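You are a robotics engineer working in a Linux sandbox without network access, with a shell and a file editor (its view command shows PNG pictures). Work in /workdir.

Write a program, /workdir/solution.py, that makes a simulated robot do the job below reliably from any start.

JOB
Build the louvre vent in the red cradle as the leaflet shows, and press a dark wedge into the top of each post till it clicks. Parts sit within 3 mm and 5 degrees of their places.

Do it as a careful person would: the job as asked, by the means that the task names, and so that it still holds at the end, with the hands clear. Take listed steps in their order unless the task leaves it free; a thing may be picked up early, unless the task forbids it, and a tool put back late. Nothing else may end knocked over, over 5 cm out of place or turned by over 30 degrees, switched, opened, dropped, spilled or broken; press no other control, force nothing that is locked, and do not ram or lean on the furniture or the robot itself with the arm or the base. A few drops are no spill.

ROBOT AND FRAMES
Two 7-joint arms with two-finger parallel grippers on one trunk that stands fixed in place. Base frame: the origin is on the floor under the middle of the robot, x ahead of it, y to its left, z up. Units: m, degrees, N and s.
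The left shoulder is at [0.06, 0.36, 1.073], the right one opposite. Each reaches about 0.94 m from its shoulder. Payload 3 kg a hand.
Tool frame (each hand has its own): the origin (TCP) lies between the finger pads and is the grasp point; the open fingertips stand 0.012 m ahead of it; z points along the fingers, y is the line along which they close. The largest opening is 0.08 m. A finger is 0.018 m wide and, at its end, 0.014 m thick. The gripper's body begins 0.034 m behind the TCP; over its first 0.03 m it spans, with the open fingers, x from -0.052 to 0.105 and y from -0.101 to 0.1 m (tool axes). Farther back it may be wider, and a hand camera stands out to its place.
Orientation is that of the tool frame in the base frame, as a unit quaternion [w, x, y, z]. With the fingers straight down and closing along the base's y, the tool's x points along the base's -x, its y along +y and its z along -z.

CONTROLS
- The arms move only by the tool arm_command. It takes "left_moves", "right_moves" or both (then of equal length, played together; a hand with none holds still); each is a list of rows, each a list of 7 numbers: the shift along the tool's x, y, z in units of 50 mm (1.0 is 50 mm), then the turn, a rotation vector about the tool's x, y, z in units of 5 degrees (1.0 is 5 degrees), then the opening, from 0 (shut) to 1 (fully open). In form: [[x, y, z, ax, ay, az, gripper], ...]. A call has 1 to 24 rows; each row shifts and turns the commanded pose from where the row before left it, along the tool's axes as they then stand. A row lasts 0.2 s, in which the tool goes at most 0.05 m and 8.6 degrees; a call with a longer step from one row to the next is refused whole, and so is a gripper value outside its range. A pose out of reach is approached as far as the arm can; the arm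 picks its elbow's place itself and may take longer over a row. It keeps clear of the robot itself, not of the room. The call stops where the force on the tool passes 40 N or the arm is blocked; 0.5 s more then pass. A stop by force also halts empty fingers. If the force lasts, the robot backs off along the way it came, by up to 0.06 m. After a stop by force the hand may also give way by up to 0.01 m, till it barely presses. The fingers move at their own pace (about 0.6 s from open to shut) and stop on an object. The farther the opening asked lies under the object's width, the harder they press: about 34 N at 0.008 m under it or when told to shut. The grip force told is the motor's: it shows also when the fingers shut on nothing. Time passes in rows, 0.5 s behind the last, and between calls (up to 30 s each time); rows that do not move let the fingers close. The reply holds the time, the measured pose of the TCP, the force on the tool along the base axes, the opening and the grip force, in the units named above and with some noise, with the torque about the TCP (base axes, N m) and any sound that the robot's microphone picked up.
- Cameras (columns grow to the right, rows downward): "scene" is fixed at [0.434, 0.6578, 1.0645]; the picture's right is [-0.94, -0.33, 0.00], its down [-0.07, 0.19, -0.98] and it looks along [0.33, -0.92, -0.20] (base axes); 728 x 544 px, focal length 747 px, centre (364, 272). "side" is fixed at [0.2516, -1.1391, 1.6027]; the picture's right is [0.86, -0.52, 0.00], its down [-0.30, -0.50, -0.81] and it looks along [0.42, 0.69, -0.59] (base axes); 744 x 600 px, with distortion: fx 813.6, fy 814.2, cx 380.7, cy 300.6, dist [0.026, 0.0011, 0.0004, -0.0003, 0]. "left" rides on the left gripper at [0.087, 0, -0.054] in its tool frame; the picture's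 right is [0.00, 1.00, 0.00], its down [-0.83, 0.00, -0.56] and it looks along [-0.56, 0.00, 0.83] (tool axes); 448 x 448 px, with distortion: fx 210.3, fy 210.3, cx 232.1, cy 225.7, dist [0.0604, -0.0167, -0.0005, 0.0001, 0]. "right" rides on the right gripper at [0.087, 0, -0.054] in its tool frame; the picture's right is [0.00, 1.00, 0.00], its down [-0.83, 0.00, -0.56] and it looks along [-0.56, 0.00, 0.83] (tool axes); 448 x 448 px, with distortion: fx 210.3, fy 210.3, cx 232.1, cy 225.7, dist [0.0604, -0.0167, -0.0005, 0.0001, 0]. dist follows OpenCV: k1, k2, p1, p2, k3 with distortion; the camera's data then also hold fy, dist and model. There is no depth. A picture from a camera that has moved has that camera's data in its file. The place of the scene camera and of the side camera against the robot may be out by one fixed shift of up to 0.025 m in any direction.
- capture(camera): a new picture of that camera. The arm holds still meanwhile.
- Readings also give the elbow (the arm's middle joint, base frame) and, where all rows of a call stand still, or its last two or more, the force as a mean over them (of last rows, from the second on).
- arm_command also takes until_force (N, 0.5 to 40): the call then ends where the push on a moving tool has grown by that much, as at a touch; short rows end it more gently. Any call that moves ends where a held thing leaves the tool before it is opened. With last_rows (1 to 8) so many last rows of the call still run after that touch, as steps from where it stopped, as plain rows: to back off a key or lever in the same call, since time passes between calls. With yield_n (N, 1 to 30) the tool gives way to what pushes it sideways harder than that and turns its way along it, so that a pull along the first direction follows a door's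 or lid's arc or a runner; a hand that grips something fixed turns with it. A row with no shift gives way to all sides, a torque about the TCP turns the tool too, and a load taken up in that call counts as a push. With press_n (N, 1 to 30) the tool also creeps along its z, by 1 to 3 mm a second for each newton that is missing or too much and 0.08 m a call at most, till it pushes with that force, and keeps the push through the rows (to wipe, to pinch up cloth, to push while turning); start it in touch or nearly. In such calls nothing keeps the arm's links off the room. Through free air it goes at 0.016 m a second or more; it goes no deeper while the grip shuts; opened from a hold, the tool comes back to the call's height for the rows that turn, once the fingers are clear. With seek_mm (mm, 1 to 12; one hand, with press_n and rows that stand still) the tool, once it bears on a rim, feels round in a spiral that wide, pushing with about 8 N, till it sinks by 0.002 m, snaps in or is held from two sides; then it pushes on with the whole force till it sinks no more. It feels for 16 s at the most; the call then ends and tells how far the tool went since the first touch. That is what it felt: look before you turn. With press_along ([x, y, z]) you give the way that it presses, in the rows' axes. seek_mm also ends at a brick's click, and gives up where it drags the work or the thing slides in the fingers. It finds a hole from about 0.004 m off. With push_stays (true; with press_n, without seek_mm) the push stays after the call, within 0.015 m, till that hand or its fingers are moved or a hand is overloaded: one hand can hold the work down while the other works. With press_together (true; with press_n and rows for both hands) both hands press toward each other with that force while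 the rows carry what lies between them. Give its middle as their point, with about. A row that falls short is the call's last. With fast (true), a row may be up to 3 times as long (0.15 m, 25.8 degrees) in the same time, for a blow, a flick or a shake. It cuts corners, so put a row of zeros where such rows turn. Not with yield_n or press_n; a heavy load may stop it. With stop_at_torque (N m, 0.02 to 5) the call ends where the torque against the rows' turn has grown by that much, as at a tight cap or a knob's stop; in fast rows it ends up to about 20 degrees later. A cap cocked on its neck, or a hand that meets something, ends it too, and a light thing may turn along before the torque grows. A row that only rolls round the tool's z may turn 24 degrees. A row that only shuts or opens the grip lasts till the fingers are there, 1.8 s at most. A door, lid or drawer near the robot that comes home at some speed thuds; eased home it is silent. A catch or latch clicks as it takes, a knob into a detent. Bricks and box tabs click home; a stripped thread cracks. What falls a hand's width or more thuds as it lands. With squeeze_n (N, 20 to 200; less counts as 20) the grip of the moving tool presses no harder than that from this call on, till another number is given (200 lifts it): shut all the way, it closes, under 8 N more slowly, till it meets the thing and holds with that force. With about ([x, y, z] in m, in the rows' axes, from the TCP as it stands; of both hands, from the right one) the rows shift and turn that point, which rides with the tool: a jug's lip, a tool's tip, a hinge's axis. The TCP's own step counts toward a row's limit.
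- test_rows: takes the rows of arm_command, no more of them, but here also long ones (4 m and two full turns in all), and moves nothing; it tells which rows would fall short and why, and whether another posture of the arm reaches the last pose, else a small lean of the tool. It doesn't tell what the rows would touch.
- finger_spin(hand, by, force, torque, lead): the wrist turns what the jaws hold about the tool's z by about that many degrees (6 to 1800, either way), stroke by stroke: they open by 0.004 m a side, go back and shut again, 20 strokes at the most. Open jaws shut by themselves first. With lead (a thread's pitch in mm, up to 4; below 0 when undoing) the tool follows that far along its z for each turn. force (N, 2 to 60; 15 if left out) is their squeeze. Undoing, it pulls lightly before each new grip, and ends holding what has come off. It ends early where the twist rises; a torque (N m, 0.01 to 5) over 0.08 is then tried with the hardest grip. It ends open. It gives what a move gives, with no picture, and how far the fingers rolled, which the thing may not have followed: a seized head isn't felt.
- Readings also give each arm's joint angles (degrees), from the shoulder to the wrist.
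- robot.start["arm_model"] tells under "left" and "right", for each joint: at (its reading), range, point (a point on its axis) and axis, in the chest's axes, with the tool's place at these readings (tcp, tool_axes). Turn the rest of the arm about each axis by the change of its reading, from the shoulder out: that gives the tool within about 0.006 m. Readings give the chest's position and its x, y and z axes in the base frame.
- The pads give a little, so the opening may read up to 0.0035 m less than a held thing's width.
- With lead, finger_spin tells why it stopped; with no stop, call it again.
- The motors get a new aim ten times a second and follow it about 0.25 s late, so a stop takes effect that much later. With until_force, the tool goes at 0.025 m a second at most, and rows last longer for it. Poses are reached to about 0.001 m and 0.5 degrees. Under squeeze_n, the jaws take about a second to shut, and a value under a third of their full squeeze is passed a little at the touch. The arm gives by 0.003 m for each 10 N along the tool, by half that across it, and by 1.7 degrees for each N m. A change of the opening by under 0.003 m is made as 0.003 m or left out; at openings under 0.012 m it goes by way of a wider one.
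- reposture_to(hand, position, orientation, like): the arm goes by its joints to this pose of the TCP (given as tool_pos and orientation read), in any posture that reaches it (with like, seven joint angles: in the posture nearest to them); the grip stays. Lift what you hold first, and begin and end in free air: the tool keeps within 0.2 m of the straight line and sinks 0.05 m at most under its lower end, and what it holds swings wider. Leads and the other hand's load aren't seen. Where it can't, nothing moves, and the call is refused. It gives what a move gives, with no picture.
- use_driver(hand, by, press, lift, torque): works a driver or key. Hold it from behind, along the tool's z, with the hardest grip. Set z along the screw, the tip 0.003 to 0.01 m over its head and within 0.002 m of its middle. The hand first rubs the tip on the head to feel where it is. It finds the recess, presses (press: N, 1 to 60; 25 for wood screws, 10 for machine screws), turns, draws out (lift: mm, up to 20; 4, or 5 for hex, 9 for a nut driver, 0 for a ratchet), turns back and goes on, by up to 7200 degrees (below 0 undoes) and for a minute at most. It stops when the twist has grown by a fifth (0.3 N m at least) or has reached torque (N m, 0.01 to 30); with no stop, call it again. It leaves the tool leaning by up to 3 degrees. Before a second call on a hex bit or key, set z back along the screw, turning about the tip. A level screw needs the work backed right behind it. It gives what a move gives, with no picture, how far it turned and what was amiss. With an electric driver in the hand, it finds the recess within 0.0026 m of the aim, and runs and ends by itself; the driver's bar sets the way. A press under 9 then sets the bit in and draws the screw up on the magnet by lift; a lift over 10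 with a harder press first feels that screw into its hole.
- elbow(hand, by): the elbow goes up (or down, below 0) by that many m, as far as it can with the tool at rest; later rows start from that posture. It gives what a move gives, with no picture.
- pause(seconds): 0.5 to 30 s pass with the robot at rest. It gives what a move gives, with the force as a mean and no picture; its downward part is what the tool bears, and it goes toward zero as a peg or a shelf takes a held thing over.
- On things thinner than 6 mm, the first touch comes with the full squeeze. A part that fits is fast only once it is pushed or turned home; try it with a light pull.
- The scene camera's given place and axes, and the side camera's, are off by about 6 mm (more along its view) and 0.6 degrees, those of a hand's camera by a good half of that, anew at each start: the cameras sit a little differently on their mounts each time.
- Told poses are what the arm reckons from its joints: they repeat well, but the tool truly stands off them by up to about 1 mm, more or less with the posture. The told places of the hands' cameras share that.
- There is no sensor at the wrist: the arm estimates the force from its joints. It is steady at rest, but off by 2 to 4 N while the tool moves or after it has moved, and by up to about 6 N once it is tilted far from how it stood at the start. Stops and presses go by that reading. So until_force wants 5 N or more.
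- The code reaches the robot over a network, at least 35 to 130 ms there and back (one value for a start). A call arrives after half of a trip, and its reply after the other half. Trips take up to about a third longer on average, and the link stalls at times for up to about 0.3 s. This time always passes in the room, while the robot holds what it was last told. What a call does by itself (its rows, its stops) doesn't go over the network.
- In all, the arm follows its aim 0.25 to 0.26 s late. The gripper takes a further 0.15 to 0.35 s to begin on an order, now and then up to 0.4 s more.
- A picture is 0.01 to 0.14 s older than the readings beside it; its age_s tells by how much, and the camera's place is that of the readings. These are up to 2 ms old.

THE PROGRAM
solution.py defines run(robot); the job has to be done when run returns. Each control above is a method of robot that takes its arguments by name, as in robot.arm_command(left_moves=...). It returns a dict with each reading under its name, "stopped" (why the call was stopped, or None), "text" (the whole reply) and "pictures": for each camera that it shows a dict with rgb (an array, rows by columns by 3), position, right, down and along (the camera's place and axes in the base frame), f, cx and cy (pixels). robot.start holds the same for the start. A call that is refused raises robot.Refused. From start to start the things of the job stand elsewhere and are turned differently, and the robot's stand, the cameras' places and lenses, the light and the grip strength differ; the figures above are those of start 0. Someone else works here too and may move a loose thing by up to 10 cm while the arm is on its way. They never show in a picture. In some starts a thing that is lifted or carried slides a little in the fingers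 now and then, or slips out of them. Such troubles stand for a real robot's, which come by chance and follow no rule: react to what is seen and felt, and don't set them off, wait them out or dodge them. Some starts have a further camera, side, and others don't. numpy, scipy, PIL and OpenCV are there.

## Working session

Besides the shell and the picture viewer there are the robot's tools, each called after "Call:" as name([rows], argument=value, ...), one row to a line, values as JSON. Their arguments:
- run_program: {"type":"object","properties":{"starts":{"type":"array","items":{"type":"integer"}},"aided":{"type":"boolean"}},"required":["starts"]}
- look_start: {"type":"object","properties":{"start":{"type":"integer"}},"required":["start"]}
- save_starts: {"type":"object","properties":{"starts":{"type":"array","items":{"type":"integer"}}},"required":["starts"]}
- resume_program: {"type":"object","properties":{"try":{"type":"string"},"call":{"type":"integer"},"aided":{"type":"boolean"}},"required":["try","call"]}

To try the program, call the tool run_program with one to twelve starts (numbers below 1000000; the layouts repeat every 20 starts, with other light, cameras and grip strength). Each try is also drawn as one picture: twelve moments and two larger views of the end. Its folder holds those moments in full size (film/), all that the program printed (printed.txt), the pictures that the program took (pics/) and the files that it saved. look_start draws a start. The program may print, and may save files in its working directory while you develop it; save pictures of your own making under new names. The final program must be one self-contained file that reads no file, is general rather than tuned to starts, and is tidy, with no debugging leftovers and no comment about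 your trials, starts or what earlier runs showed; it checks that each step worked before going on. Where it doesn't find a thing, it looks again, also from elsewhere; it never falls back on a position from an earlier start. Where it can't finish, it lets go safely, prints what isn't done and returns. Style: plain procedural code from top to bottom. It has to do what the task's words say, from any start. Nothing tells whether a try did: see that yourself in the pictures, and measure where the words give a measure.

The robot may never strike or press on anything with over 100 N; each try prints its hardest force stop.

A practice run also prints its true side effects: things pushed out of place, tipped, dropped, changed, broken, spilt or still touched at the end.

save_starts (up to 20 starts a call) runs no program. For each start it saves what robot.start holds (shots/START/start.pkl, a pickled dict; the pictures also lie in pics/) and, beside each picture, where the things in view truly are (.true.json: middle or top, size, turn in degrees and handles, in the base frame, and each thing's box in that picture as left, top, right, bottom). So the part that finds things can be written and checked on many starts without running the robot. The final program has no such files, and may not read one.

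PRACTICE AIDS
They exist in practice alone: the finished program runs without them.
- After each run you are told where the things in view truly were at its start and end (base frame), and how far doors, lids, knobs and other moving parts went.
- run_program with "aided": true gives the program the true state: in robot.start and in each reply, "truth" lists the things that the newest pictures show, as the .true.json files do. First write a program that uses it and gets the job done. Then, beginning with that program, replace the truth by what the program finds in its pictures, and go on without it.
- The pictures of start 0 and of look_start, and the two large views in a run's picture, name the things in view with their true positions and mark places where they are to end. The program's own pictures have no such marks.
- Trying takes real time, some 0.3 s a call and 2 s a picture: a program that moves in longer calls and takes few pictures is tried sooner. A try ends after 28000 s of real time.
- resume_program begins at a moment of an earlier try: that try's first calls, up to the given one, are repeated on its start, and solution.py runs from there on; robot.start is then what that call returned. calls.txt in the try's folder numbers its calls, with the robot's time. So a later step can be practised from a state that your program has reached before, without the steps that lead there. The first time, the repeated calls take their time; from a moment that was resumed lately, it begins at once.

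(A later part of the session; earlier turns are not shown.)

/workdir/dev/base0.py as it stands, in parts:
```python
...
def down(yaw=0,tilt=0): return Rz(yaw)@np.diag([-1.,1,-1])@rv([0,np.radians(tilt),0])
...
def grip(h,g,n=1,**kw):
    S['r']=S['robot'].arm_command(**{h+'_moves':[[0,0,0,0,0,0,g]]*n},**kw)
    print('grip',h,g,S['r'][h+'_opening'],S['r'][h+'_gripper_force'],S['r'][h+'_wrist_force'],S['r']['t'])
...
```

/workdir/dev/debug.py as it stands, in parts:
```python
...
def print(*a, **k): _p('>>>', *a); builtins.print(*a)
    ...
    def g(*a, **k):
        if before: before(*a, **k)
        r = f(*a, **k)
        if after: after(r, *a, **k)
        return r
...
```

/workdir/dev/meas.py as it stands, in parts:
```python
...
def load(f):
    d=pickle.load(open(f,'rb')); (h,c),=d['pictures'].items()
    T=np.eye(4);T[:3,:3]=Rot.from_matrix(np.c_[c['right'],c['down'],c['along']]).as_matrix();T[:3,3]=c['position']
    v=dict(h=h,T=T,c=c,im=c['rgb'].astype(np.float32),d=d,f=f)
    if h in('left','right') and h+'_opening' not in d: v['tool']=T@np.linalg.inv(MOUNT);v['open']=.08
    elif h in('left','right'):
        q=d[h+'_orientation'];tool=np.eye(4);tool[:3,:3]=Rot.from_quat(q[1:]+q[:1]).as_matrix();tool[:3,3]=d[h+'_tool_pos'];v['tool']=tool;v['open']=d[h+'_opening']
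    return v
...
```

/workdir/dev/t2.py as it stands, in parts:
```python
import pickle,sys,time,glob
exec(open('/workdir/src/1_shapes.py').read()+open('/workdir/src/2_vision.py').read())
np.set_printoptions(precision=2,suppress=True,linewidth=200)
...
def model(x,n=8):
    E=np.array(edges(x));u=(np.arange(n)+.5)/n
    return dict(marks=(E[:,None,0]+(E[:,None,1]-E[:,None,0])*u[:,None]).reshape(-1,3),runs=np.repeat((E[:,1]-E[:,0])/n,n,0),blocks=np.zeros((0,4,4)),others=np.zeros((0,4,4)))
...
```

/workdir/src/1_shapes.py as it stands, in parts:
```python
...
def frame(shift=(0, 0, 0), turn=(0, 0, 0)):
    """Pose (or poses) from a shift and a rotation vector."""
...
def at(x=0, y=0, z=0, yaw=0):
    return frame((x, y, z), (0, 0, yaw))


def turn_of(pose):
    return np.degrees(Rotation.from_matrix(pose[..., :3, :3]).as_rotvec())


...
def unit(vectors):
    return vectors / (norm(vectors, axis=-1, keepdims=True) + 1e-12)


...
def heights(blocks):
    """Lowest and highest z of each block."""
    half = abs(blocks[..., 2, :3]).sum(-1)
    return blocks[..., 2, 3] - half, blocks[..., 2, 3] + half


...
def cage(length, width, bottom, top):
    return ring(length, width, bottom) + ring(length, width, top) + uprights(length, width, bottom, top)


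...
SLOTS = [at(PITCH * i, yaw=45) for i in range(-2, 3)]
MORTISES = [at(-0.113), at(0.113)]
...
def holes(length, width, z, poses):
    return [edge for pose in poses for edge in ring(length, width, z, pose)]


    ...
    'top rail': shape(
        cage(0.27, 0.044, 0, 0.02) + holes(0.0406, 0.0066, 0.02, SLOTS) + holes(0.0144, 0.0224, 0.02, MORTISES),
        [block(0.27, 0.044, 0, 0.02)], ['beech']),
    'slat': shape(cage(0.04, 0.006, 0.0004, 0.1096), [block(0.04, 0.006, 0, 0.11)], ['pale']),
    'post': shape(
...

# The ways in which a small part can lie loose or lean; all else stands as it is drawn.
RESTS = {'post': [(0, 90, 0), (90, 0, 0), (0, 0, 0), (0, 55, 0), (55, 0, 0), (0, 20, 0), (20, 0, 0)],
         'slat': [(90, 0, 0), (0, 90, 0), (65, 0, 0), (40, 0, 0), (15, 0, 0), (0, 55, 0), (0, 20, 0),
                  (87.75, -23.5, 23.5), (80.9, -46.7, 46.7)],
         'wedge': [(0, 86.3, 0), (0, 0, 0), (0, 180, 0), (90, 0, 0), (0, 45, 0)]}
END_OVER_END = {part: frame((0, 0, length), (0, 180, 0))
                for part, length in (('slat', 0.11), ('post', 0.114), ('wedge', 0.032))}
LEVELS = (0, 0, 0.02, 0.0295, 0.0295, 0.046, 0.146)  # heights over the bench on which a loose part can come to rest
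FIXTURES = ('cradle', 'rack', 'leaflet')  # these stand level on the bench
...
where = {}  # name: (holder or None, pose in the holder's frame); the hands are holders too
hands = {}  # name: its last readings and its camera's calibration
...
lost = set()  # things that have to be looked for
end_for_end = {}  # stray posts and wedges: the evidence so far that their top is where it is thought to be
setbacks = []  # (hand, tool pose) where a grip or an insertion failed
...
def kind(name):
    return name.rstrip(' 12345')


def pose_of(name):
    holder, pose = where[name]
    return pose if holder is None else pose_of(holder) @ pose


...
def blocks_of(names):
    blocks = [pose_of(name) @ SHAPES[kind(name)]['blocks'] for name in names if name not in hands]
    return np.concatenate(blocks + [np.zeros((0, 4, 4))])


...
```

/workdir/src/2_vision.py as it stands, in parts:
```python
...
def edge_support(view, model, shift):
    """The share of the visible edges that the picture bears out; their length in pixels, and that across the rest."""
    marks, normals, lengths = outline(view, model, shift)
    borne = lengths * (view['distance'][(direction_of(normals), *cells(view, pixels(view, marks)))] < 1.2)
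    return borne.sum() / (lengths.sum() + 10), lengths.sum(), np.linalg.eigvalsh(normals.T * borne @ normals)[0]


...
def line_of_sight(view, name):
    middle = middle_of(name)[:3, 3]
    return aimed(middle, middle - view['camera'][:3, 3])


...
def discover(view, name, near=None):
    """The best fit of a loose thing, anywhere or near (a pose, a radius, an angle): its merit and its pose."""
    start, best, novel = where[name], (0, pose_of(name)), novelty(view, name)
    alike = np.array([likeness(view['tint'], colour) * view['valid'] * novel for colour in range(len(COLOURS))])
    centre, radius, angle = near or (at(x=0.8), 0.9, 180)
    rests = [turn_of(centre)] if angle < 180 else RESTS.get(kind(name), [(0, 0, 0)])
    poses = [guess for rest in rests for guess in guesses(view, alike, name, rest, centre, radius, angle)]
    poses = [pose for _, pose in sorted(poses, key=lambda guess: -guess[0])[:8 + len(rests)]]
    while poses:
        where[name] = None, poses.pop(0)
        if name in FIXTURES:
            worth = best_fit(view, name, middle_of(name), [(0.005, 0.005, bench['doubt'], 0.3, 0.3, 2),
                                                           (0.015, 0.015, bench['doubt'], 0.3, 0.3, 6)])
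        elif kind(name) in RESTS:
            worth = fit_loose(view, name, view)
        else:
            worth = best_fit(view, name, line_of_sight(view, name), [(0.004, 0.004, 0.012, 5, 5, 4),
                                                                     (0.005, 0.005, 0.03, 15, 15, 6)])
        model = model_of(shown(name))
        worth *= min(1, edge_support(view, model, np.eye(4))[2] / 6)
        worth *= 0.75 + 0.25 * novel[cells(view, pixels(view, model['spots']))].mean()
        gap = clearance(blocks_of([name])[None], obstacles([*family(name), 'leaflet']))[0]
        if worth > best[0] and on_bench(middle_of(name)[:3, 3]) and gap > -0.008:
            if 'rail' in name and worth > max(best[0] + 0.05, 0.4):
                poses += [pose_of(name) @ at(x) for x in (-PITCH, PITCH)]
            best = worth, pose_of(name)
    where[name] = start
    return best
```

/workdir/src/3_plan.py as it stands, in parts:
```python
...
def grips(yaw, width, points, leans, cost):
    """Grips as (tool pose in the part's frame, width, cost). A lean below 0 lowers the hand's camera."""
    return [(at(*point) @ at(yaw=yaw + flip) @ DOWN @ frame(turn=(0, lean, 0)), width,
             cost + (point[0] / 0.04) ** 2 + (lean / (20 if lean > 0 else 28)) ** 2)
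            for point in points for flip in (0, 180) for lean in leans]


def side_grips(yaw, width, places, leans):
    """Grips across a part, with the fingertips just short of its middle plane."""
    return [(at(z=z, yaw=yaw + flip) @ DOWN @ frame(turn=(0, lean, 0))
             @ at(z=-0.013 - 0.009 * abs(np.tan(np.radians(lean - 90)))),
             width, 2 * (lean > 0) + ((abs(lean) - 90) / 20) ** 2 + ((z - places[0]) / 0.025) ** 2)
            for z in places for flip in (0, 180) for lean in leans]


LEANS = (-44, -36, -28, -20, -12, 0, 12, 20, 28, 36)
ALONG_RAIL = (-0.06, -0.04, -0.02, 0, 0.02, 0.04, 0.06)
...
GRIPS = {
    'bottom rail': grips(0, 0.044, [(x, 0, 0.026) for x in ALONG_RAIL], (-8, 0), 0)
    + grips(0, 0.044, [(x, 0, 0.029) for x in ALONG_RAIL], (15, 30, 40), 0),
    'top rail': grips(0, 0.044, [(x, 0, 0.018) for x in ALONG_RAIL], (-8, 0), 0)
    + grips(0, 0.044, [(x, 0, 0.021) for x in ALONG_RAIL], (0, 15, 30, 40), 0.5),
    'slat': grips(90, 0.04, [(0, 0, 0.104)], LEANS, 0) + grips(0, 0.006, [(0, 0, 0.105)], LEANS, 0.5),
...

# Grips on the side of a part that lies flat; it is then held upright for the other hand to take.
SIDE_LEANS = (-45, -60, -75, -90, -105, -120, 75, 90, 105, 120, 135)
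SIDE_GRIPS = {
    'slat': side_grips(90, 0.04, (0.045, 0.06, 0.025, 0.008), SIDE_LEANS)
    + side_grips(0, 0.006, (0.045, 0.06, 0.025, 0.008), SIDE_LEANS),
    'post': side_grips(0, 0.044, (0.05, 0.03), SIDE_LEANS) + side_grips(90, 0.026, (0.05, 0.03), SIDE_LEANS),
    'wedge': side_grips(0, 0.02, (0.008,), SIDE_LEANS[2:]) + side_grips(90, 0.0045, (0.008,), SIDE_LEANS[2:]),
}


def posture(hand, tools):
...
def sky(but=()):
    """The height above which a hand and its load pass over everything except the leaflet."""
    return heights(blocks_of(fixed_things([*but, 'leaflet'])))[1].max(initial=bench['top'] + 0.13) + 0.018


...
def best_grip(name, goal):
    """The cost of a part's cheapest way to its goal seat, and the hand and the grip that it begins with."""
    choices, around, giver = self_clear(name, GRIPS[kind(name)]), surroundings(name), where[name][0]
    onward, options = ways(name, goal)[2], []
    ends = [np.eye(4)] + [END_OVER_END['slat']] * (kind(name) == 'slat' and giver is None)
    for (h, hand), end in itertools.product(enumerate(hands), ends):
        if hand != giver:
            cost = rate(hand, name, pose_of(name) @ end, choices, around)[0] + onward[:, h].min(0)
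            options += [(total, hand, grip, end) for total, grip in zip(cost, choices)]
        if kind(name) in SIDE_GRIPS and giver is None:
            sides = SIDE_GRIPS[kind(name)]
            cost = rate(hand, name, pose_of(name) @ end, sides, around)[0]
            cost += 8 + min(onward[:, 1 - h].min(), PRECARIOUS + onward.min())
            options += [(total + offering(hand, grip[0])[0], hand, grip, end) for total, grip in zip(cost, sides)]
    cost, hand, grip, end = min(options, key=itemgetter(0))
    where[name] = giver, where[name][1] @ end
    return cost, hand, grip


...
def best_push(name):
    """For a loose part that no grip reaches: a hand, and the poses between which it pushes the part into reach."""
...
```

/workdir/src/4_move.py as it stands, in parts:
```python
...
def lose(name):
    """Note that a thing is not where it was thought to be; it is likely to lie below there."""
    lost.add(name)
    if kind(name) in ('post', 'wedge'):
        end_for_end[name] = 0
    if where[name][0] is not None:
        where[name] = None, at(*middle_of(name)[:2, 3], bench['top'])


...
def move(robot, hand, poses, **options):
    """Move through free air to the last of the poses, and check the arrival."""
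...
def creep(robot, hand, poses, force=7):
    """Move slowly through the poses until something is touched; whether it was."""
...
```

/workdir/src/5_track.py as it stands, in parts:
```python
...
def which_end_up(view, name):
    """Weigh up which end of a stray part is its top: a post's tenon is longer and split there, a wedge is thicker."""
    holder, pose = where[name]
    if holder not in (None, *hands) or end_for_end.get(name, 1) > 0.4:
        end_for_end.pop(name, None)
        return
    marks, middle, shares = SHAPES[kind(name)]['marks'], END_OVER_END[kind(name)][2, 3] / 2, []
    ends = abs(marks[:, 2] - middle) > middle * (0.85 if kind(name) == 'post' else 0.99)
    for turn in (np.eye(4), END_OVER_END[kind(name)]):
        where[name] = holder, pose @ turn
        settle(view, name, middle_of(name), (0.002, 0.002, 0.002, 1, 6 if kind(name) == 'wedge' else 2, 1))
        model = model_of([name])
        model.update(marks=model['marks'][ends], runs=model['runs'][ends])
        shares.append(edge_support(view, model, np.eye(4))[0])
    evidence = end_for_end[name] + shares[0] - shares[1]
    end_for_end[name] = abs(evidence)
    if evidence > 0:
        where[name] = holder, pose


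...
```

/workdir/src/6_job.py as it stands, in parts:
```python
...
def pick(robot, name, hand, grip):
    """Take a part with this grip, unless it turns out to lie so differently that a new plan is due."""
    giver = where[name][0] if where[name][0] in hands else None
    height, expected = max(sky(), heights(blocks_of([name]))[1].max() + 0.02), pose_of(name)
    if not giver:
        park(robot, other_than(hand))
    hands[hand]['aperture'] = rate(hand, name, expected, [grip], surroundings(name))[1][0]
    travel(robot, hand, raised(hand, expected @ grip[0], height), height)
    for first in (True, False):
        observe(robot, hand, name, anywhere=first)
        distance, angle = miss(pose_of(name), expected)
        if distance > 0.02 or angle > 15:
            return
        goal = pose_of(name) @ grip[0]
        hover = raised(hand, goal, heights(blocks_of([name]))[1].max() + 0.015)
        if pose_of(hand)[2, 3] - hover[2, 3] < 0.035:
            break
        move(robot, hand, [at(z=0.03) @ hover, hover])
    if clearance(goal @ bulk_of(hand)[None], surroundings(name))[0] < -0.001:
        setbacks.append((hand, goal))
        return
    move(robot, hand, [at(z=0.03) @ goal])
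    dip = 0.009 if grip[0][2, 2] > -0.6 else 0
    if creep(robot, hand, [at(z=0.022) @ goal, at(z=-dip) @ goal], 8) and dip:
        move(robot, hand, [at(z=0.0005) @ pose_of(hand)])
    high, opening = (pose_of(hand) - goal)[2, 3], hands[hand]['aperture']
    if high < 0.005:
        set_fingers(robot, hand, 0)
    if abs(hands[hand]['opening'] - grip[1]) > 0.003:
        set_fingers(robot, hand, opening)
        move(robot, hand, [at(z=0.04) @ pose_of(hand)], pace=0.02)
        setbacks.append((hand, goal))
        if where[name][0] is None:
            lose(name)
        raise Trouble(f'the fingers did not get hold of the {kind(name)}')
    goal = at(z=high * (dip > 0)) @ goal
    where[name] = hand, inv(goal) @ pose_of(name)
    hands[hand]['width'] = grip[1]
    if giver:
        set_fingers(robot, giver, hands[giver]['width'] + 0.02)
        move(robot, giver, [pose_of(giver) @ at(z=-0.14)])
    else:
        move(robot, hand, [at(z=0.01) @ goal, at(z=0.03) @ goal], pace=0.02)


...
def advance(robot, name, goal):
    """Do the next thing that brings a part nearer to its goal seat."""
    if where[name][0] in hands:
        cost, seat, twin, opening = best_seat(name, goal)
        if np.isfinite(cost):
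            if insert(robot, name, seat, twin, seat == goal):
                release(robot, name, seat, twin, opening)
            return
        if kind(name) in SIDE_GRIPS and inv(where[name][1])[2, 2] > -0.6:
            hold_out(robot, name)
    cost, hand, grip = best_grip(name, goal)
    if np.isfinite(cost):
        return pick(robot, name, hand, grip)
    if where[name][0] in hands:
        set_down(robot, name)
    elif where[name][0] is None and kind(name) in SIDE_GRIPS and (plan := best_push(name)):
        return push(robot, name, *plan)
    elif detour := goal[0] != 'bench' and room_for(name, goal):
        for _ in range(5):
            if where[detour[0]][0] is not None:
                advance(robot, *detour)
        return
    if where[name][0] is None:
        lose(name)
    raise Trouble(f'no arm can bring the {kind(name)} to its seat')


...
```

View /tmp/m.png

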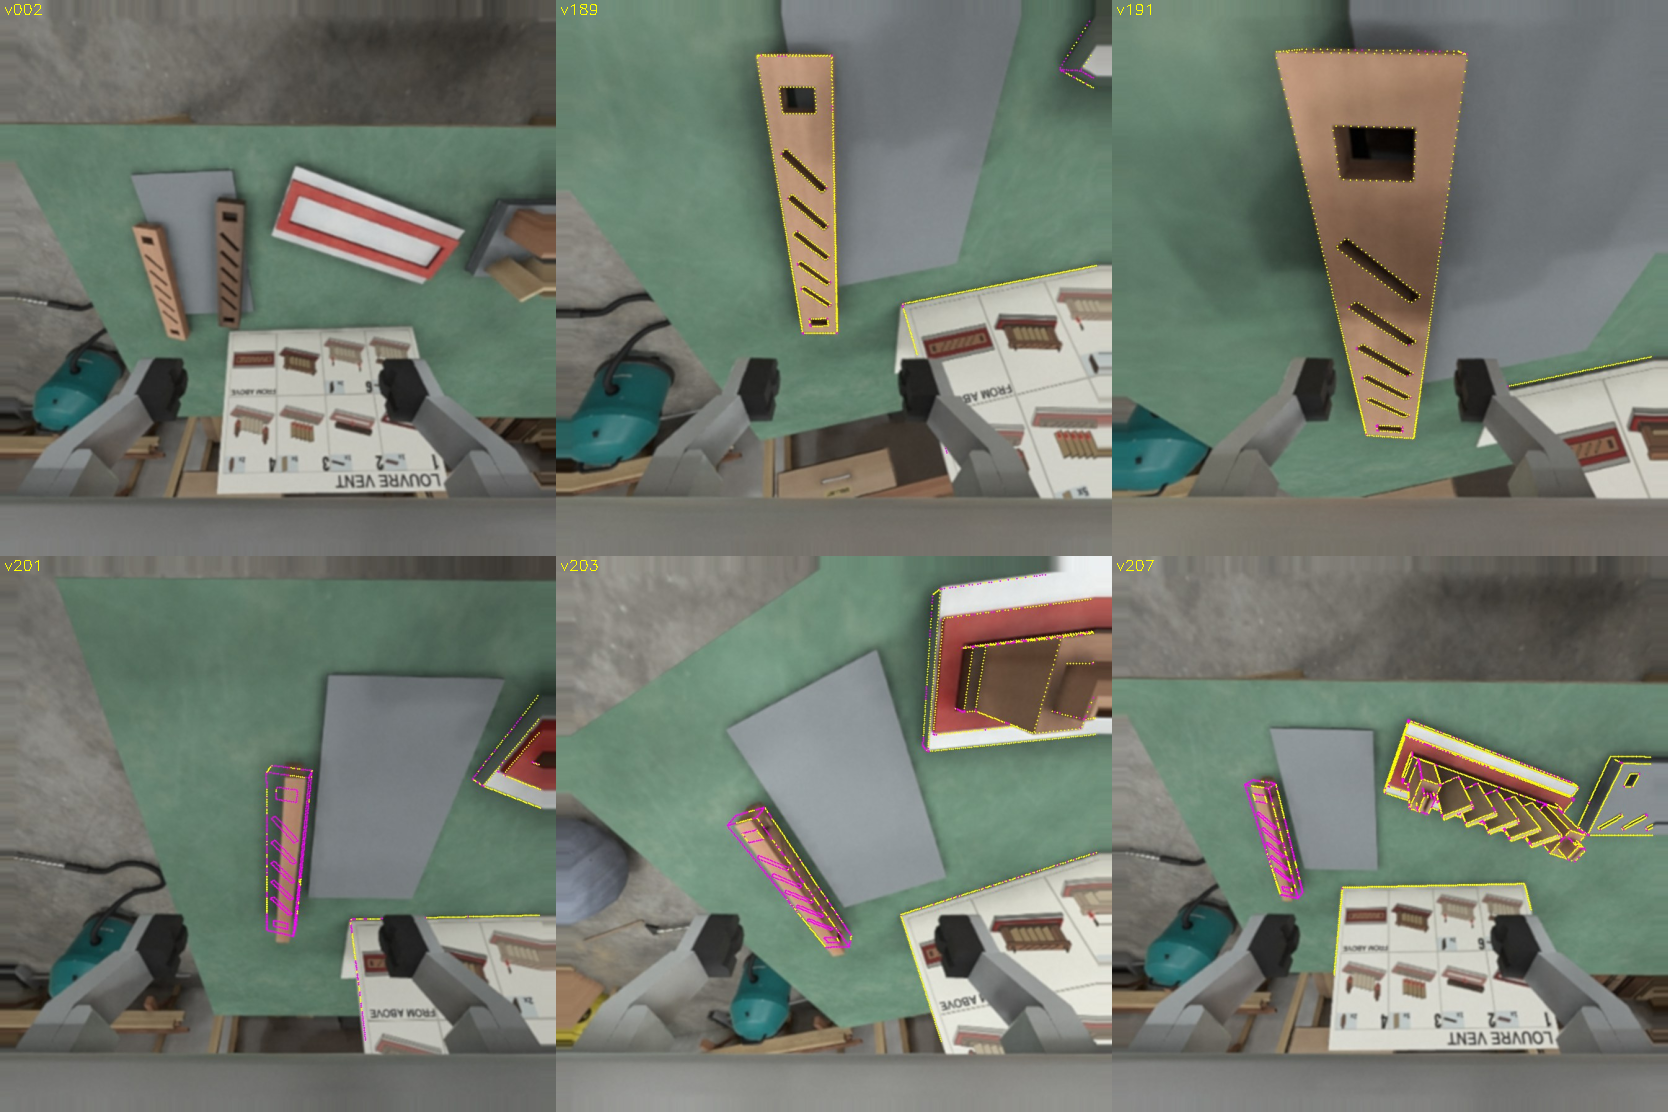

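```bash
cd /workdir; sed -n 186,200p runs/021_start208/calls.txt | cut -c1-260; ls runs/021_start208/film; grep -h "PICK.*top rail" runs/*/log.txt | cut -c1-140 | awk '{print}' | grep -E '\|-?[0-9.]+ -?[0-9]{2}\.|\|-?[0-9]{2}\.' | head -30
```

```text
186 395.6 s arm_command
187 395.6 s capture
188 399.2 s arm_command
189 399.3 s capture
190 402.0 s arm_command
191 402.1 s capture
192 403.2 s arm_command
193 405.3 s arm_command
194 407.0 s arm_command
195 408.2 s arm_command
196 409.1 s arm_command
197 410.0 s elbow
198 411.9 s arm_command
199 412.8 s elbow
200 414.1 s arm_command
00_0s.png
01_57s.png
02_82s.png
03_119s.png
04_172s.png
05_251s.png
06_330s.png
07_463s.png
08_642s.png
09_843s.png
10_937s.png
11_1075s.png
PICK 147 t=283 top rail right w44 lean 0 x0 open 0.066 [0.7661 -0.5354 0.7445|10.0 -0.5 -13.9]
PICK 166 t=313 top rail right w44 lean -8 x40 open 0.066 [0.8803 -0.5380 0.7500|2.0 -20.3 175.9]
PICK 178 t=355 top rail right w44 lean 0 x0 z18 [0.7656 -0.5350 0.7452|-0.8 -14.7 165.4]
PICK 170 t=325 top rail right w44 lean -8 x-40 z18 [0.8846 -0.5422 0.7442|10.4 -0.0 -1.8]
PICK 139 t=297 top rail right w44 lean 0 x0 z18 [0.7695 -0.6218 0.7449|-0.9 -12.9 162.2]
PICK 185 t=364 top rail right w44 lean -8 x40 z18 [0.8816 -0.5371 0.7448|0.4 -15.9 177.7]
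PICK 172 t=382 top rail right w44 lean 0 x0 z18 [0.7686 -0.5340 0.7446|-1.1 -15.0 165.6]
PICK 187 t=396 top rail right w44 lean -8 x40 z18 [0.8804 -0.5413 0.7424|1.6 -16.2 176.9]
PICK 328 t=675 top rail right w44 lean -8 x60 z18 [0.8930 -0.5456 0.7522|1.9 -39.1 163.3]
PICK 486 t=990 top rail right w44 lean -8 x60 z18 [0.8826 -0.5428 0.7535|0.1 -40.3 167.4]
PICK 152 t=313 top rail right w44 lean 0 x0 z18 [0.7659 -0.5314 0.7475|-0.2 -17.6 164.7]
```

```bash
cd /workdir; python3 - <<'E'
import json,glob
for s in range(20):
    seen=set()
    for f in glob.glob(f'shots/{s}/pics/*.true.json'):
        for t in json.load(open(f))['things']:
            if 'rail' in t['name'] and t['name'] not in seen:
                seen.add(t['name'])
                if t['tilt']>0: print(s,t['name'],t['centre'],t['yaw'],t['tilt'])
E
for r in runs/*; do if [ -f $r/log.txt ]; then k=${r##*start}; if [ $((k%20)) = 8 ]; then echo $r; grep -A9 "PICK.*top rail" $r/log.txt | grep -E "PICK|fingers|follow" | cut -c1-150 | head -4; fi; fi; done
```

```text
0 dark bottom rail [0.705, -0.459, 0.76] -13.0 10
1 light top rail [0.769, -0.62, 0.759] 162.0 11
8 light top rail [0.882, -0.54, 0.758] -2.0 13
9 dark bottom rail [0.76, -0.319, 0.76] 16.0 8
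13 light top rail [0.765, -0.536, 0.757] -14.0 11
runs/009_start28
runs/010_start48
runs/011_start68
PICK 166 t=313 top rail right w44 lean -8 x40 open 0.066 [0.8803 -0.5380 0.7500|2.0 -20.3 175.9]
    follow 172 right err [ 0.7 -0.4 -0.1] [ 0.1 -0.2 -0.1] F [-0.4 -0.6  0.9] o 0.0655 
    fingers right 0 -> 0.0436 34.3 [-0.7 -0.5 -0.3]
runs/014_start68
PICK 170 t=325 top rail right w44 lean -8 x-40 z18 [0.8846 -0.5422 0.7442|10.4 -0.0 -1.8]
    follow 176 right err [0.6 0.4 0. ] [ 0.4 -0.  -0.1] F [-0.6 -0.7 -0.4] o 0.0554 
    fingers right 0 -> 0.0436 34.0 [-0.7 -0.8 -0.8]
runs/017_start48
PICK 185 t=364 top rail right w44 lean -8 x40 z18 [0.8816 -0.5371 0.7448|0.4 -15.9 177.7]
    follow 191 right err [ 0.2 -0.2 -0.7] [ 0.1  0.1 -0.2] F [ 1.1 -0.7  0.8] o 0.0665 
    fingers right 0 -> 0.0435 39.5 [ 0.7 -0.3 -0.1]
runs/021_start208
PICK 187 t=396 top rail right w44 lean -8 x40 z18 [0.8804 -0.5413 0.7424|1.6 -16.2 176.9]
    follow 193 right err [ 0.   0.6 -0. ] [0.1 0.3 0.2] F [1.5 1.  2.6] o 0.0496 
    fingers right 0 -> 0.0199 40.9 [2.6 0.  1.8]
    fingers right 0.049999999999999996 -> 0.0501 0.0 [1.1 2.6 1.6]
```

```bash
cd /workdir; cat > solution.py <<'E'
def run(robot):
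    def show(tag):
        r = robot.capture(camera='right')
        for t in r.get('truth') or []:
            if 'top rail' in t['name']: print(tag, r['right_opening'], r['right_tool_pos'], r['right_orientation'], r['right_wrist_force'], t['centre'], t['yaw'], t['tilt'])
    show('start')
    for o in (0.046, 0.040, 0.034, 0.028, 0.0):
        robot.arm_command(right_moves=[[0,0,0,0,0,0,o/0.08]])
        show(o)
E
```

```text
(no output)
```

Call:
resume_program(try="021_start208", call=193, aided=true)

```text
start 208: the program crashed; ended at 405 s after 1 calls; force stops 0; side effects: none; picture: runs/022_start208/film.png
truly, at the start (base frame, m): red vent cradle middle [0.758, -0.16, 0.755], turned 71.0 degrees; dark bottom rail middle [0.837, -0.405, 0.762], turned 173.0 degrees; light top rail middle [0.882, -0.54, 0.758], turned -2.0 degrees; pale slat middle [0.814, 0.257, 0.804], turned -45.0 degrees; pale slat middle [0.813, 0.213, 0.804], turned -45.0 degrees; pale slat middle [0.813, 0.169, 0.804], turned -45.0 degrees; pale slat middle [0.813, 0.125, 0.804], turned -45.0 degrees; pale slat middle [0.813, 0.081, 0.804], turned -45.0 degrees; tenoned post middle [0.631, 0.137, 0.753], turned -179.0 degrees; tenoned post middle [0.733, 0.079, 0.812], turned -90.0 degrees; dark wedge middle [0.733, 0.194, 0.773], turned -90.0 degrees; dark wedge middle [0.733, 0.144, 0.773], turned -90.0 degrees; slat rack middle [0.773, 0.169, 0.754], turned -90.0 degrees; orange work shirt middle [0.773, 0.53, 0.751], its own corners (two of the hem, then the upper outer ends) [[0.93, 0.576, 0.748], [0.93, 0.484, 0.75], [0.828, 0.43, 0.75], [0.828, 0.631, 0.75]], the middle of its top edge [0.956, 0.53, 0.742], 29% lying open
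truly, at the end (base frame, m): red vent cradle middle [0.758, -0.16, 0.755], turned 71.0 degrees; dark bottom rail middle [0.758, -0.16, 0.773], turned -109.0 degrees; light top rail middle [0.881, -0.551, 0.762], turned -1.0 degrees; pale slat middle [0.736, -0.224, 0.825], turned -64.0 degrees; pale slat middle [0.747, -0.192, 0.825], turned -64.0 degrees; pale slat middle [0.758, -0.16, 0.825], turned -64.0 degrees; pale slat middle [0.78, -0.095, 0.825], turned -64.0 degrees; pale slat middle [0.769, -0.128, 0.825], turned -64.0 degrees; tenoned post middle [0.795, -0.053, 0.829], turned 71.0 degrees; tenoned post middle [0.721, -0.267, 0.829], turned -108.0 degrees; dark wedge middle [0.734, 0.195, 0.773], turned -90.0 degrees; dark wedge middle [0.734, 0.145, 0.773], turned -90.0 degrees; vent rail board middle [0.808, -0.456, 0.744], turned -87.0 degrees; louvre vent leaflet middle [1.1, -0.217, 0.873], turned -87.0 degrees; folded orange work shirt middle [1.001, -0.512, 0.383], turned -89.0 degrees; folded orange work shirt middle [1.007, -0.508, 0.363], turned -91.0 degrees
truly, parts that move: brown spares carton back bottom flap turns from 90 (shut) to 0 (open) degrees: 0 at the start, 0 to 0 on the way, 0 at the end
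Traceback (most recent call last):
  File "solution.py", line 6, in run
    show('start')
    ~~~~^^^^^^^^^
  File "solution.py", line 5, in show
    if 'top rail' in t['name']: print(tag, r['right_opening'], r['right_tool_pos'], r['right_orientation'], r['right_wrist_force'], t['centre'], t['yaw'], t['tilt'])
                                           ~^^^^^^^^^^^^^^^^^
KeyError: 'right_opening'
```

```bash
cd /workdir; grep -H "slipped" runs/*/printed.txt | sed 's/runs\///; s/\/printed.txt//' | awk -F: '{print $2}' | sort | uniq -c; grep -H -B3 "rail has slipped" runs/*/log.txt | cut -c1-170 | grep -E "slipped|TESTDROP"; grep -c "PICK.*rail" runs/*/log.txt | awk -F: '{s+=$2} END {print s}'; grep -H "TESTDROP" runs/*/log.txt | cut -c1-100
```

```text
      3 the bottom rail has slipped out of the fingers
      7 the post has slipped out of the fingers
     36 the slat has slipped out of the fingers
      4 the top rail has slipped out of the fingers
      5 the wedge has slipped out of the fingers
runs/010_start36/log.txt:>>> the top rail has slipped out of the fingers
runs/017_start49/log.txt:>>> the bottom rail has slipped out of the fingers
runs/019_start54/log.txt->>> TESTDROP ['bottom rail'] [0.7807, -0.3733, 0.8049]
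runs/019_start54/log.txt:>>> the bottom rail has slipped out of the fingers
runs/019_start56/log.txt:>>> the top rail has slipped out of the fingers
runs/019_start57/log.txt->>> TESTDROP ['bottom rail'] [0.7795, -0.2521, 0.9143]
runs/019_start57/log.txt:>>> the bottom rail has slipped out of the fingers
runs/021_start210/log.txt:>>> the top rail has slipped out of the fingers
runs/021_start217/log.txt:>>> the top rail has slipped out of the fingers
152
runs/013_start27/log.txt:>>> TESTDROP ['slat 4'] [0.7727, -0.001, 0.943]
runs/013_start29/log.txt:>>> TESTDROP ['slat 5'] [0.7681, 0.1348, 1.0013]
runs/013_start29/log.txt:>>> TESTDROP ['slat 5'] [0.7512, 0.0503, 1.0012]
runs/013_start29/log.txt:>>> TESTDROP ['slat 4'] [0.7693, 0.1796, 0.9219]
runs/013_start33/log.txt:>>> TESTDROP ['post 1'] [0.726, -0.0491, 1.0446]
runs/013_start33/log.txt:>>> TESTDROP ['wedge 1'] [0.6899, 0.1928, 0.8187]
runs/013_start34/log.txt:>>> TESTDROP ['slat 5'] [0.7611, 0.1205, 0.9567]
runs/013_start34/log.txt:>>> TESTDROP ['slat 4'] [0.7609, 0.1633, 0.9187]
runs/013_start34/log.txt:>>> TESTDROP ['slat 1'] [0.7584, 0.2218, 1.0003]
runs/013_start34/log.txt:>>> TESTDROP ['slat 1'] [0.7426, -0.1178, 0.9514]
runs/019_start21/log.txt:>>> TESTDROP ['slat 4'] [0.7407, -0.0696, 1.0011]
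runs/019_start21/log.txt:>>> TESTDROP ['slat 1'] [0.7562, 0.1168, 1.0009]
runs/019_start50/log.txt:>>> TESTDROP ['slat 2'] [0.7823, -0.0635, 1.001]
runs/019_start50/log.txt:>>> TESTDROP ['slat 1'] [0.7587, 0.0893, 0.9609]
runs/019_start52/log.txt:>>> TESTDROP ['slat 1'] [0.7636, 0.0336, 1.0004]
runs/019_start52/log.txt:>>> TESTDROP ['wedge 1'] [0.6794, 0.101, 0.9398]
runs/019_start53/log.txt:>>> TESTDROP ['post 1'] [0.8387, -0.1054, 0.9919]
runs/019_start54/log.txt:>>> TESTDROP ['bottom rail'] [0.7807, -0.3733, 0.8049]
runs/019_start54/log.txt:>>> TESTDROP ['slat 2'] [0.7661, 0.2179, 1.0016]
runs/019_start56/log.txt:>>> TESTDROP ['slat 4'] [0.773, -0.1437, 1.0004]
runs/019_start56/log.txt:>>> TESTDROP ['slat 4'] [0.7655, -0.1037, 1.002]
runs/019_start57/log.txt:>>> TESTDROP ['bottom rail'] [0.7795, -0.2521, 0.9143]
runs/019_start57/log.txt:>>> TESTDROP ['slat 5'] [0.7657, 0.1174, 0.9937]
```

```bash
cd /workdir; for r in 010_start36 017_start49 019_start56 021_start210 021_start217; do echo == $r; grep -B7 -A14 "rail has slipped" runs/$r/log.txt | grep -E "PICK|INSERT|slipped|discover|fingers|travel|follow" | cut -c1-130 | head -9; done
```

```text
== 010_start36
     discover top rail right 0.94 [0.7044 -0.6037 0.7486|4.3 -0.6 -2.9]
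    follow 166 right err [ 0.1 -0.  -0.1] [ 0.  -0.3 -0.1] F [0.  0.2 0. ] o 0.0657 
    fingers right 0 -> 0.0437 28.8 [-0.2  0.4  0. ]
INSERT 168 t=340 top rail ('bottom rail', 0)
>>> the top rail has slipped out of the fingers
    travel 172 right [ 0.662 -0.6    0.987] q [-15.9, 21.8, -6.5, 101.7, 2.9, 56.6, -23.3] est [  0.572  56.525 -21.494]
     discover top rail right 0.93 [0.7075 -0.5923 0.7497|-2.2 -0.6 -3.2]
PICK 173 t=345 top rail right w44 lean 0 x0 open 0.066 [0.7075 -0.5923 0.7497|-2.2 -0.6 -3.2]
    travel 174 right [ 0.707 -0.592  0.922] q [-13.8, 32.9, -6.5, 94.5, 2.1, 51.6, -17.8] est [  0.599  51.63  -15.244]
== 017_start49
     discover cradle right 0.77 [0.7172 -0.0806 0.7383|-0.1 0.2 -84.6]
    travel 25 right [ 0.718 -0.081  0.816] q [9.9, 49.1, 16.2, 84.9, -16.4, 48.4, -63.0] est [  0.629  47.16  -71.862]
>>> the bottom rail has slipped out of the fingers
    travel 31 right [ 0.676 -0.077  0.948] q [21.9, 29.4, 3.3, 95.6, -1.9, 55.0, 25.9] est [ 0.594 55.041 24.702]
     discover cradle right 0.57 [0.7173 -0.0808 0.7380|-0.1 -0.1 -84.7]
     discover bottom rail right 0.47 [0.7198 -0.0817 0.7711|16.9 -10.9 -83.4]
    travel 33 right [ 0.47 -0.45  1.08] q [1.2, -23.3, -12.7, 140.9, -5.4, 61.9, -8.2] est [  0.394  61.68  -12.884]
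    travel 34 left [0.675 0.047 0.948] q [16.0, 32.2, 13.0, 91.9, -8.3, 56.7, 6.8] est [ 0.607 56.216  2.053]
     discover bottom rail left 0.61 [0.7164 -0.0808 0.7663|5.5 -3.0 -84.5]
== 019_start56
     discover top rail right 0.92 [0.7022 -0.6055 0.7485|-0.4 0.1 176.8]
    follow 269 right err [-0.6 -0.  -0.8] [ 0.  -0.2  0.2] F [-0.2  0.8 -0.2] o 0.0656 
    fingers right 0 -> 0.0437 30.3 [ 0.4  0.7 -0.4]
INSERT 271 t=540 top rail ('bottom rail', 0)
>>> the top rail has slipped out of the fingers
    travel 275 right [ 0.691 -0.46   0.967] q [10.5, 23.0, -21.5, 104.9, 9.6, 53.8, -15.2] est [ 0.559 53.275 -8.81 ]
     discover top rail right 0.90 [0.7194 -0.5267 0.7488|0.2 1.9 -175.1]
PICK 276 t=545 top rail right w44 lean 0 x0 z18 [0.7194 -0.5267 0.7488|0.2 1.9 -175.1]
    travel 277 right [ 0.719 -0.527  0.92 ] q [1.4, 33.8, -18.9, 94.9, 14.9, 54.0, -28.2] est [  0.596  52.857 -20.652]
== 021_start210
     discover top rail right 0.96 [0.8540 -0.5335 0.7480|-0.6 -0.1 -10.0]
    follow 236 right err [0.3 0.6 1. ] [-0.   0.   0.2] F [ 0.7  0.  -0.1] o 0.0664 
    fingers right 0 -> 0.0437 37.1 [ 2.  -0.9 -0.1]
INSERT 238 t=473 top rail ('bottom rail', 0)
>>> the top rail has slipped out of the fingers
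    travel 242 right [ 0.74  -0.367  0.967] q [17.3, 30.4, -21.3, 93.5, 12.3, 58.4, -7.7] est [ 0.601 57.531 -0.288]
     discover top rail right 0.91 [0.8234 -0.4352 0.7475|0.4 0.0 -173.3]
PICK 243 t=478 top rail right w44 lean 0 x0 z18 [0.8234 -0.4352 0.7475|0.4 0.0 -173.3]
    travel 244 right [ 0.823 -0.435  0.919] q [5.2, 51.3, -17.5, 64.7, 15.3, 65.8, -19.1] est [  0.68   64.99  -12.693]
== 021_start217
     discover top rail right 0.92 [0.7414 -0.4752 0.7481|-0.3 -0.2 162.2]
    follow 217 right err [ 0.  -0.4  0.2] [-0.1 -0.2  0. ] F [-1.6  0.3 -0.4] o 0.0658 
    fingers right 0 -> 0.0438 21.0 [-0.9  0.1 -0.3]
INSERT 219 t=424 top rail ('bottom rail', 0)
>>> the top rail has slipped out of the fingers
    travel 223 right [ 0.707 -0.305  0.966] q [22.1, 24.3, -19.3, 102.7, 9.6, 54.3, -1.2] est [ 0.568 53.867  4.93 ]
     discover top rail right 0.91 [0.7443 -0.3781 0.7477|-5.7 -0.3 -9.3]
PICK 224 t=429 top rail right w44 lean 0 x0 z18 [0.7443 -0.3781 0.7477|-5.7 -0.3 -9.3]
    travel 225 right [ 0.744 -0.376  0.924] q [18.3, 35.0, -22.1, 93.3, 8.4, 54.6, 3.9] est [ 0.602 54.443 12.825]
```

```bash
cd /workdir; cat > /tmp/raw.py <<'E'
import pickle,sys,cv2,numpy as np
ims=[]
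for n in sys.argv[2:]:
    p,h=pickle.load(open(f'{sys.argv[1]}/pic{int(n):03d}.pkl','rb')); im=np.ascontiguousarray(p['rgb'][...,::-1]); cv2.putText(im,n,(4,14),0,0.5,(0,255,255),1); ims.append(im)
while len(ims)%4: ims.append(ims[0]*0)
cv2.imwrite('/tmp/m.png',np.vstack([np.hstack(ims[i:i+4]) for i in range(0,len(ims),4)]))
E
python3 /tmp/raw.py runs/021_start208 201 203 205 207 219 259 331 489
```

```text
(no output)
```

View /tmp/m.png

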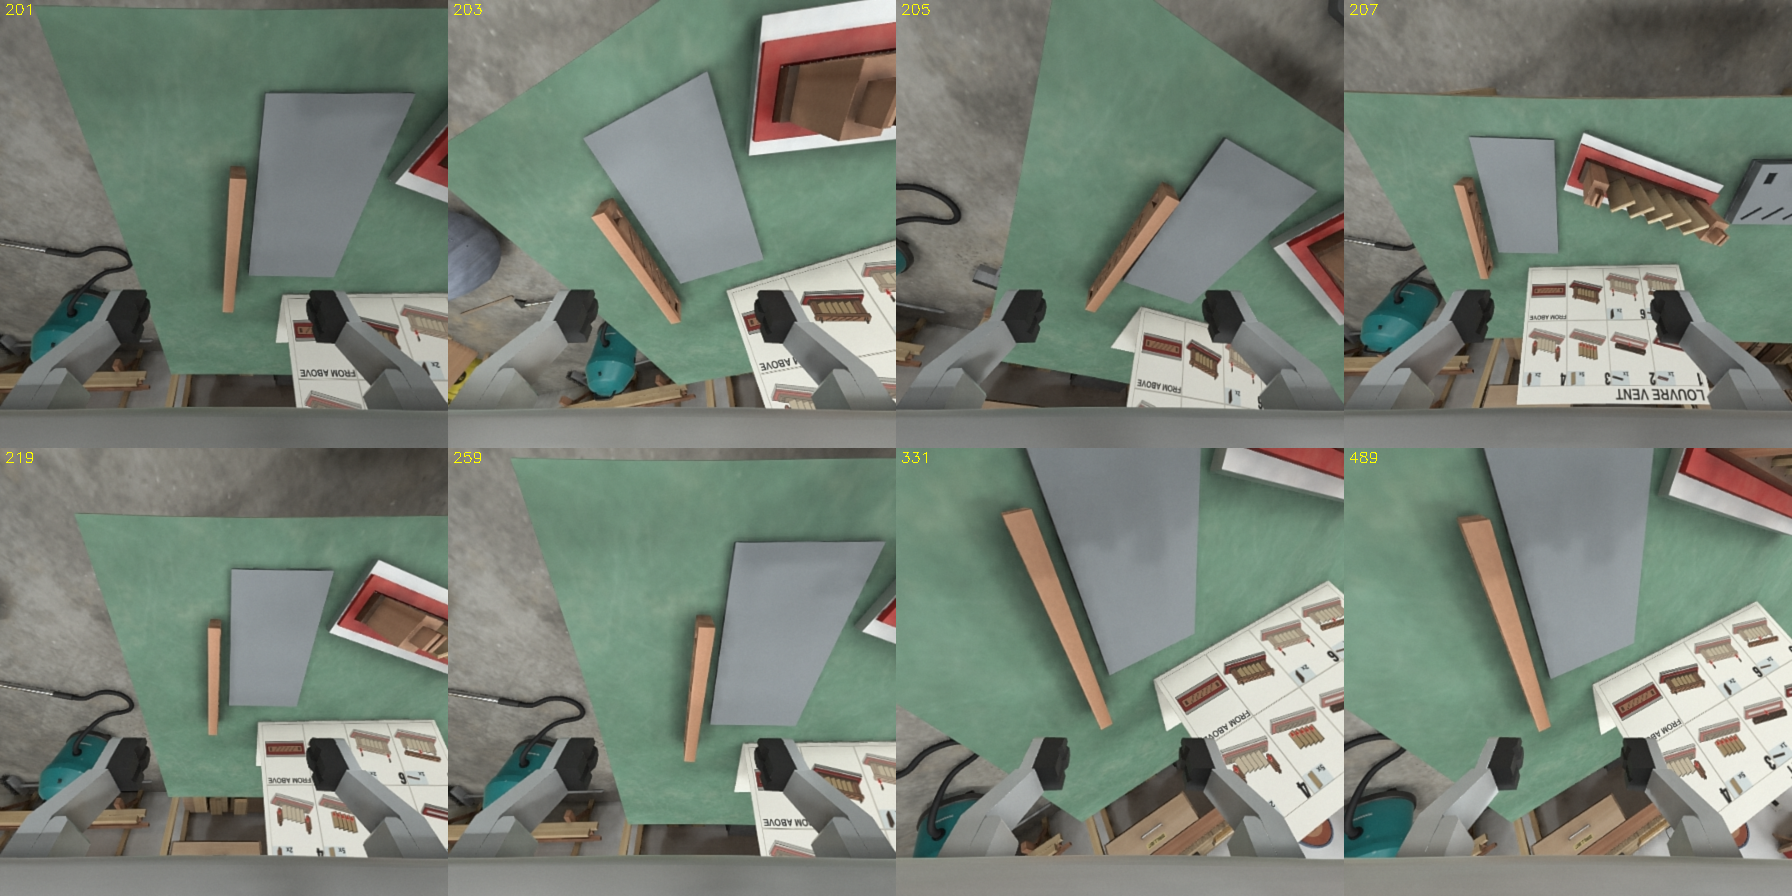

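```bash
cd /workdir; mkdir -p bak; cp -r src bak/src_021; python3 - <<'E'
import re
def sub(f,a,b,n=1):
    s=open(f).read(); assert s.count(a)==n,(f,a,s.count(a)); open(f,'w').write(s.replace(a,b))
S='src/1_shapes.py'
sub(S,"""        cage(0.27, 0.044, 0, 0.02) + holes(0.0406, 0.0066, 0.02, SLOTS) + holes(0.0144, 0.0224, 0.02, MORTISES),
""","""        cage(0.27, 0.044, 0, 0.02) + holes(0.0406, 0.0066, 0.02, SLOTS) + holes(0.0144, 0.0224, 0.02, MORTISES)
        + holes(0.0406, 0.0066, 0, SLOTS) + holes(0.0144, 0.0224, 0, MORTISES),
""")
sub(S,"""# The ways in which a small part can lie loose or lean; all else stands as it is drawn.
""","""# The ways in which a small part can lie loose or lean, and those in which a rail can come to lie.
""")
sub(S,"""END_OVER_END = {part: frame((0, 0, length), (0, 180, 0))
                for part, length in (('slat', 0.11), ('post', 0.114), ('wedge', 0.032))}
""","""RAIL_RESTS = [(0, 0, 0), (90, 0, 0), (180, 0, 0)]
END_OVER_END = {part: frame((0, 0, height), (0, 180, 0)) for part, height in (
    ('slat', 0.11), ('post', 0.114), ('wedge', 0.032), ('bottom rail', 0.026), ('top rail', 0.02))}
""")
sub(S,"end_for_end = {}  # stray posts and wedges: the evidence so far that their top is where it is thought to be",
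      "end_for_end = {}  # parts that may have tumbled: the evidence so far that their top is where it is thought to be")
V='src/2_vision.py'
sub(V,"""    rests = [turn_of(centre)] if angle < 180 else RESTS.get(kind(name), [(0, 0, 0)])
""","""    rests = RESTS.get(kind(name), RAIL_RESTS if name in end_for_end else [(0, 0, 0)])
    rests = [turn_of(centre)] if angle < 180 else rests
""")
sub(V,"""                                                                     (0.005, 0.005, 0.03, 15, 15, 6)])
        model""","""                                                                     (0.005, 0.005, 0.03, 15, 15, 6)])
            worth *= 0.85 if pose_of(name)[2, 2] < -0.5 else 1  # a plain underside fits too easily
        model""")
P='src/3_plan.py'
sub(P,"""LEANS = (-44,""",'''def tumbled_grips(name, thickness):
    """Grips on a rail that lies on its edge, with the camera towards its near end, or that lies upside down."""
    on_edge = grips(0, thickness, [(-0.06, 0, 0.022)], LEANS, 0)[:len(LEANS)]
    upturned = grips(0, 0.044, [(x, 0, thickness + 0.001) for x in (-0.04, 0, 0.04)], (40,), 0)
    turns = [at(z=thickness / 2, yaw=yaw) @ frame(turn=(roll, 0, 0)) for yaw in (0, 180) for roll in (90, -90)]
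    return ([(turn @ pose, *rest) for turn in turns for pose, *rest in on_edge]
            + [(END_OVER_END[name] @ pose, *rest) for pose, *rest in upturned])


LEANS = (-44,''')
sub(P,"""# Grips on the side of a part that lies flat; it is then held upright for the other hand to take.""",
"""# Grips on a part that does not stand upright; it is then held upright for the other hand to take.""")
sub(P,"""side_grips(90, 0.0045, (0.008,), SIDE_LEANS[2:]),
""","""side_grips(90, 0.0045, (0.008,), SIDE_LEANS[2:]),
    'bottom rail': tumbled_grips('bottom rail', 0.026),
    'top rail': tumbled_grips('top rail', 0.02),
""")
sub(P,"        if kind(name) in SIDE_GRIPS and giver is None:","        if giver is None:")
M='src/4_move.py'
sub(M,"    if kind(name) in ('post', 'wedge'):\n        end_for_end[name] = 0","    if kind(name) not in (*FIXTURES, 'slat'):\n        end_for_end[name] = 0")
T='src/5_track.py'
sub(T,'''    """Weigh up which end of a stray part is its top: a post's tenon is longer and split there, a wedge is thicker."""''',
'''    """Weigh up where a stray part's top is: by a post's split tenon, a wedge's thick end or a rail's slots."""''')
sub(T,'''    ends = abs(marks[:, 2] - middle) > middle * (0.85 if kind(name) == 'post' else 0.99)
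''','''    telling = abs(marks[:, 2] - middle) > middle * (0.85 if kind(name) == 'post' else 0.99)
    if 'rail' in name:
        face_on = abs(line_of_sight(view, name)[:3, 2] @ pose_of(name)[:3, 2]) > 0.5
        telling = (abs(marks[:, :2]) < (0.13, 0.02)).all(1) & face_on
''')
sub(T,'''        model.update(marks=model['marks'][ends], runs=model['runs'][ends])
        shares.append(edge_support(view, model, np.eye(4))[0])
''','''        model.update(marks=model['marks'][telling], runs=model['runs'][telling])
        share, length, _ = edge_support(view, model, np.eye(4))
        shares.append(share + 4 / (length + 10))  # edges out of sight speak neither for nor against
''')
sub(T,"    if evidence > 0:\n","    if evidence >= 0:\n")
J='src/6_job.py'
sub(J,'''    height, expected = max(sky(), heights(blocks_of([name]))[1].max() + 0.02), pose_of(name)
''','''    headroom = 0.12 if giver and 'rail' in name else 0.02  # a hand that holds a rail out stands above it
    height, expected = max(sky(), heights(blocks_of([name]))[1].max() + headroom), pose_of(name)
''')
sub(J,'''    move(robot, hand, [at(z=0.03) @ goal])
    dip = 0.009 if grip[0][2, 2] > -0.6 else 0
    if creep(robot, hand, [at(z=0.022) @ goal, at(z=-dip) @ goal], 8) and dip:
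''','''    up = unit((0, 0, 1) - goal[:3, 1] * goal[2, 1])  # along the pads, so that they pass a tilted part
    move(robot, hand, [frame(0.03 * up) @ goal])
    dip = 0.009 if abs(grip[0][2, 2]) < 0.6 else 0
    if creep(robot, hand, [frame(0.022 * up) @ goal, frame(-dip * up) @ goal], 8) and dip:
''')
sub(J,"        move(robot, hand, [at(z=0.04) @ pose_of(hand)], pace=0.02)\n        setbacks","        move(robot, hand, [frame(0.04 * up) @ pose_of(hand)], pace=0.02)\n        setbacks")
sub(J,"    goal = at(z=high * (dip > 0)) @ goal\n","    goal = frame(high * (dip > 0) * up) @ goal\n")
sub(J,"    high, opening = (pose_of(hand) - goal)[2, 3], hands[hand]['aperture']","    high, opening = (pose_of(hand) - goal)[:3, 3] @ up, hands[hand]['aperture']")
sub(J,"        if kind(name) in SIDE_GRIPS and inv(where[name][1])[2, 2] > -0.6:","        if inv(where[name][1])[2, 2] > -0.6:")
sub(J,"    elif where[name][0] is None and kind(name) in SIDE_GRIPS and (plan := best_push(name)):","    elif where[name][0] is None and (plan := best_push(name)):")
E
python3 - <<'E'
exec(open('/workdir/dev/off.py').read())
for k,G in SIDE_GRIPS.items(): print(k, sorted(set(np.round([g[0][2,2] for g in G],2))))
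for k,G in GRIPS.items(): print(k, max(np.round([g[0][2,2] for g in G],2)))
E
```

```text
slat [np.float64(-0.71), np.float64(-0.5), np.float64(-0.26), np.float64(-0.0), np.float64(0.26), np.float64(0.5), np.float64(0.71)]
post [np.float64(-0.71), np.float64(-0.5), np.float64(-0.26), np.float64(-0.0), np.float64(0.26), np.float64(0.5), np.float64(0.71)]
wedge [np.float64(-0.26), np.float64(-0.0), np.float64(0.26), np.float64(0.5), np.float64(0.71)]
bottom rail [np.float64(-0.0), np.float64(0.77)]
top rail [np.float64(-0.0), np.float64(0.77)]
bottom rail -0.77
top rail -0.77
slat -0.72
post -0.72
wedge -0.62
```

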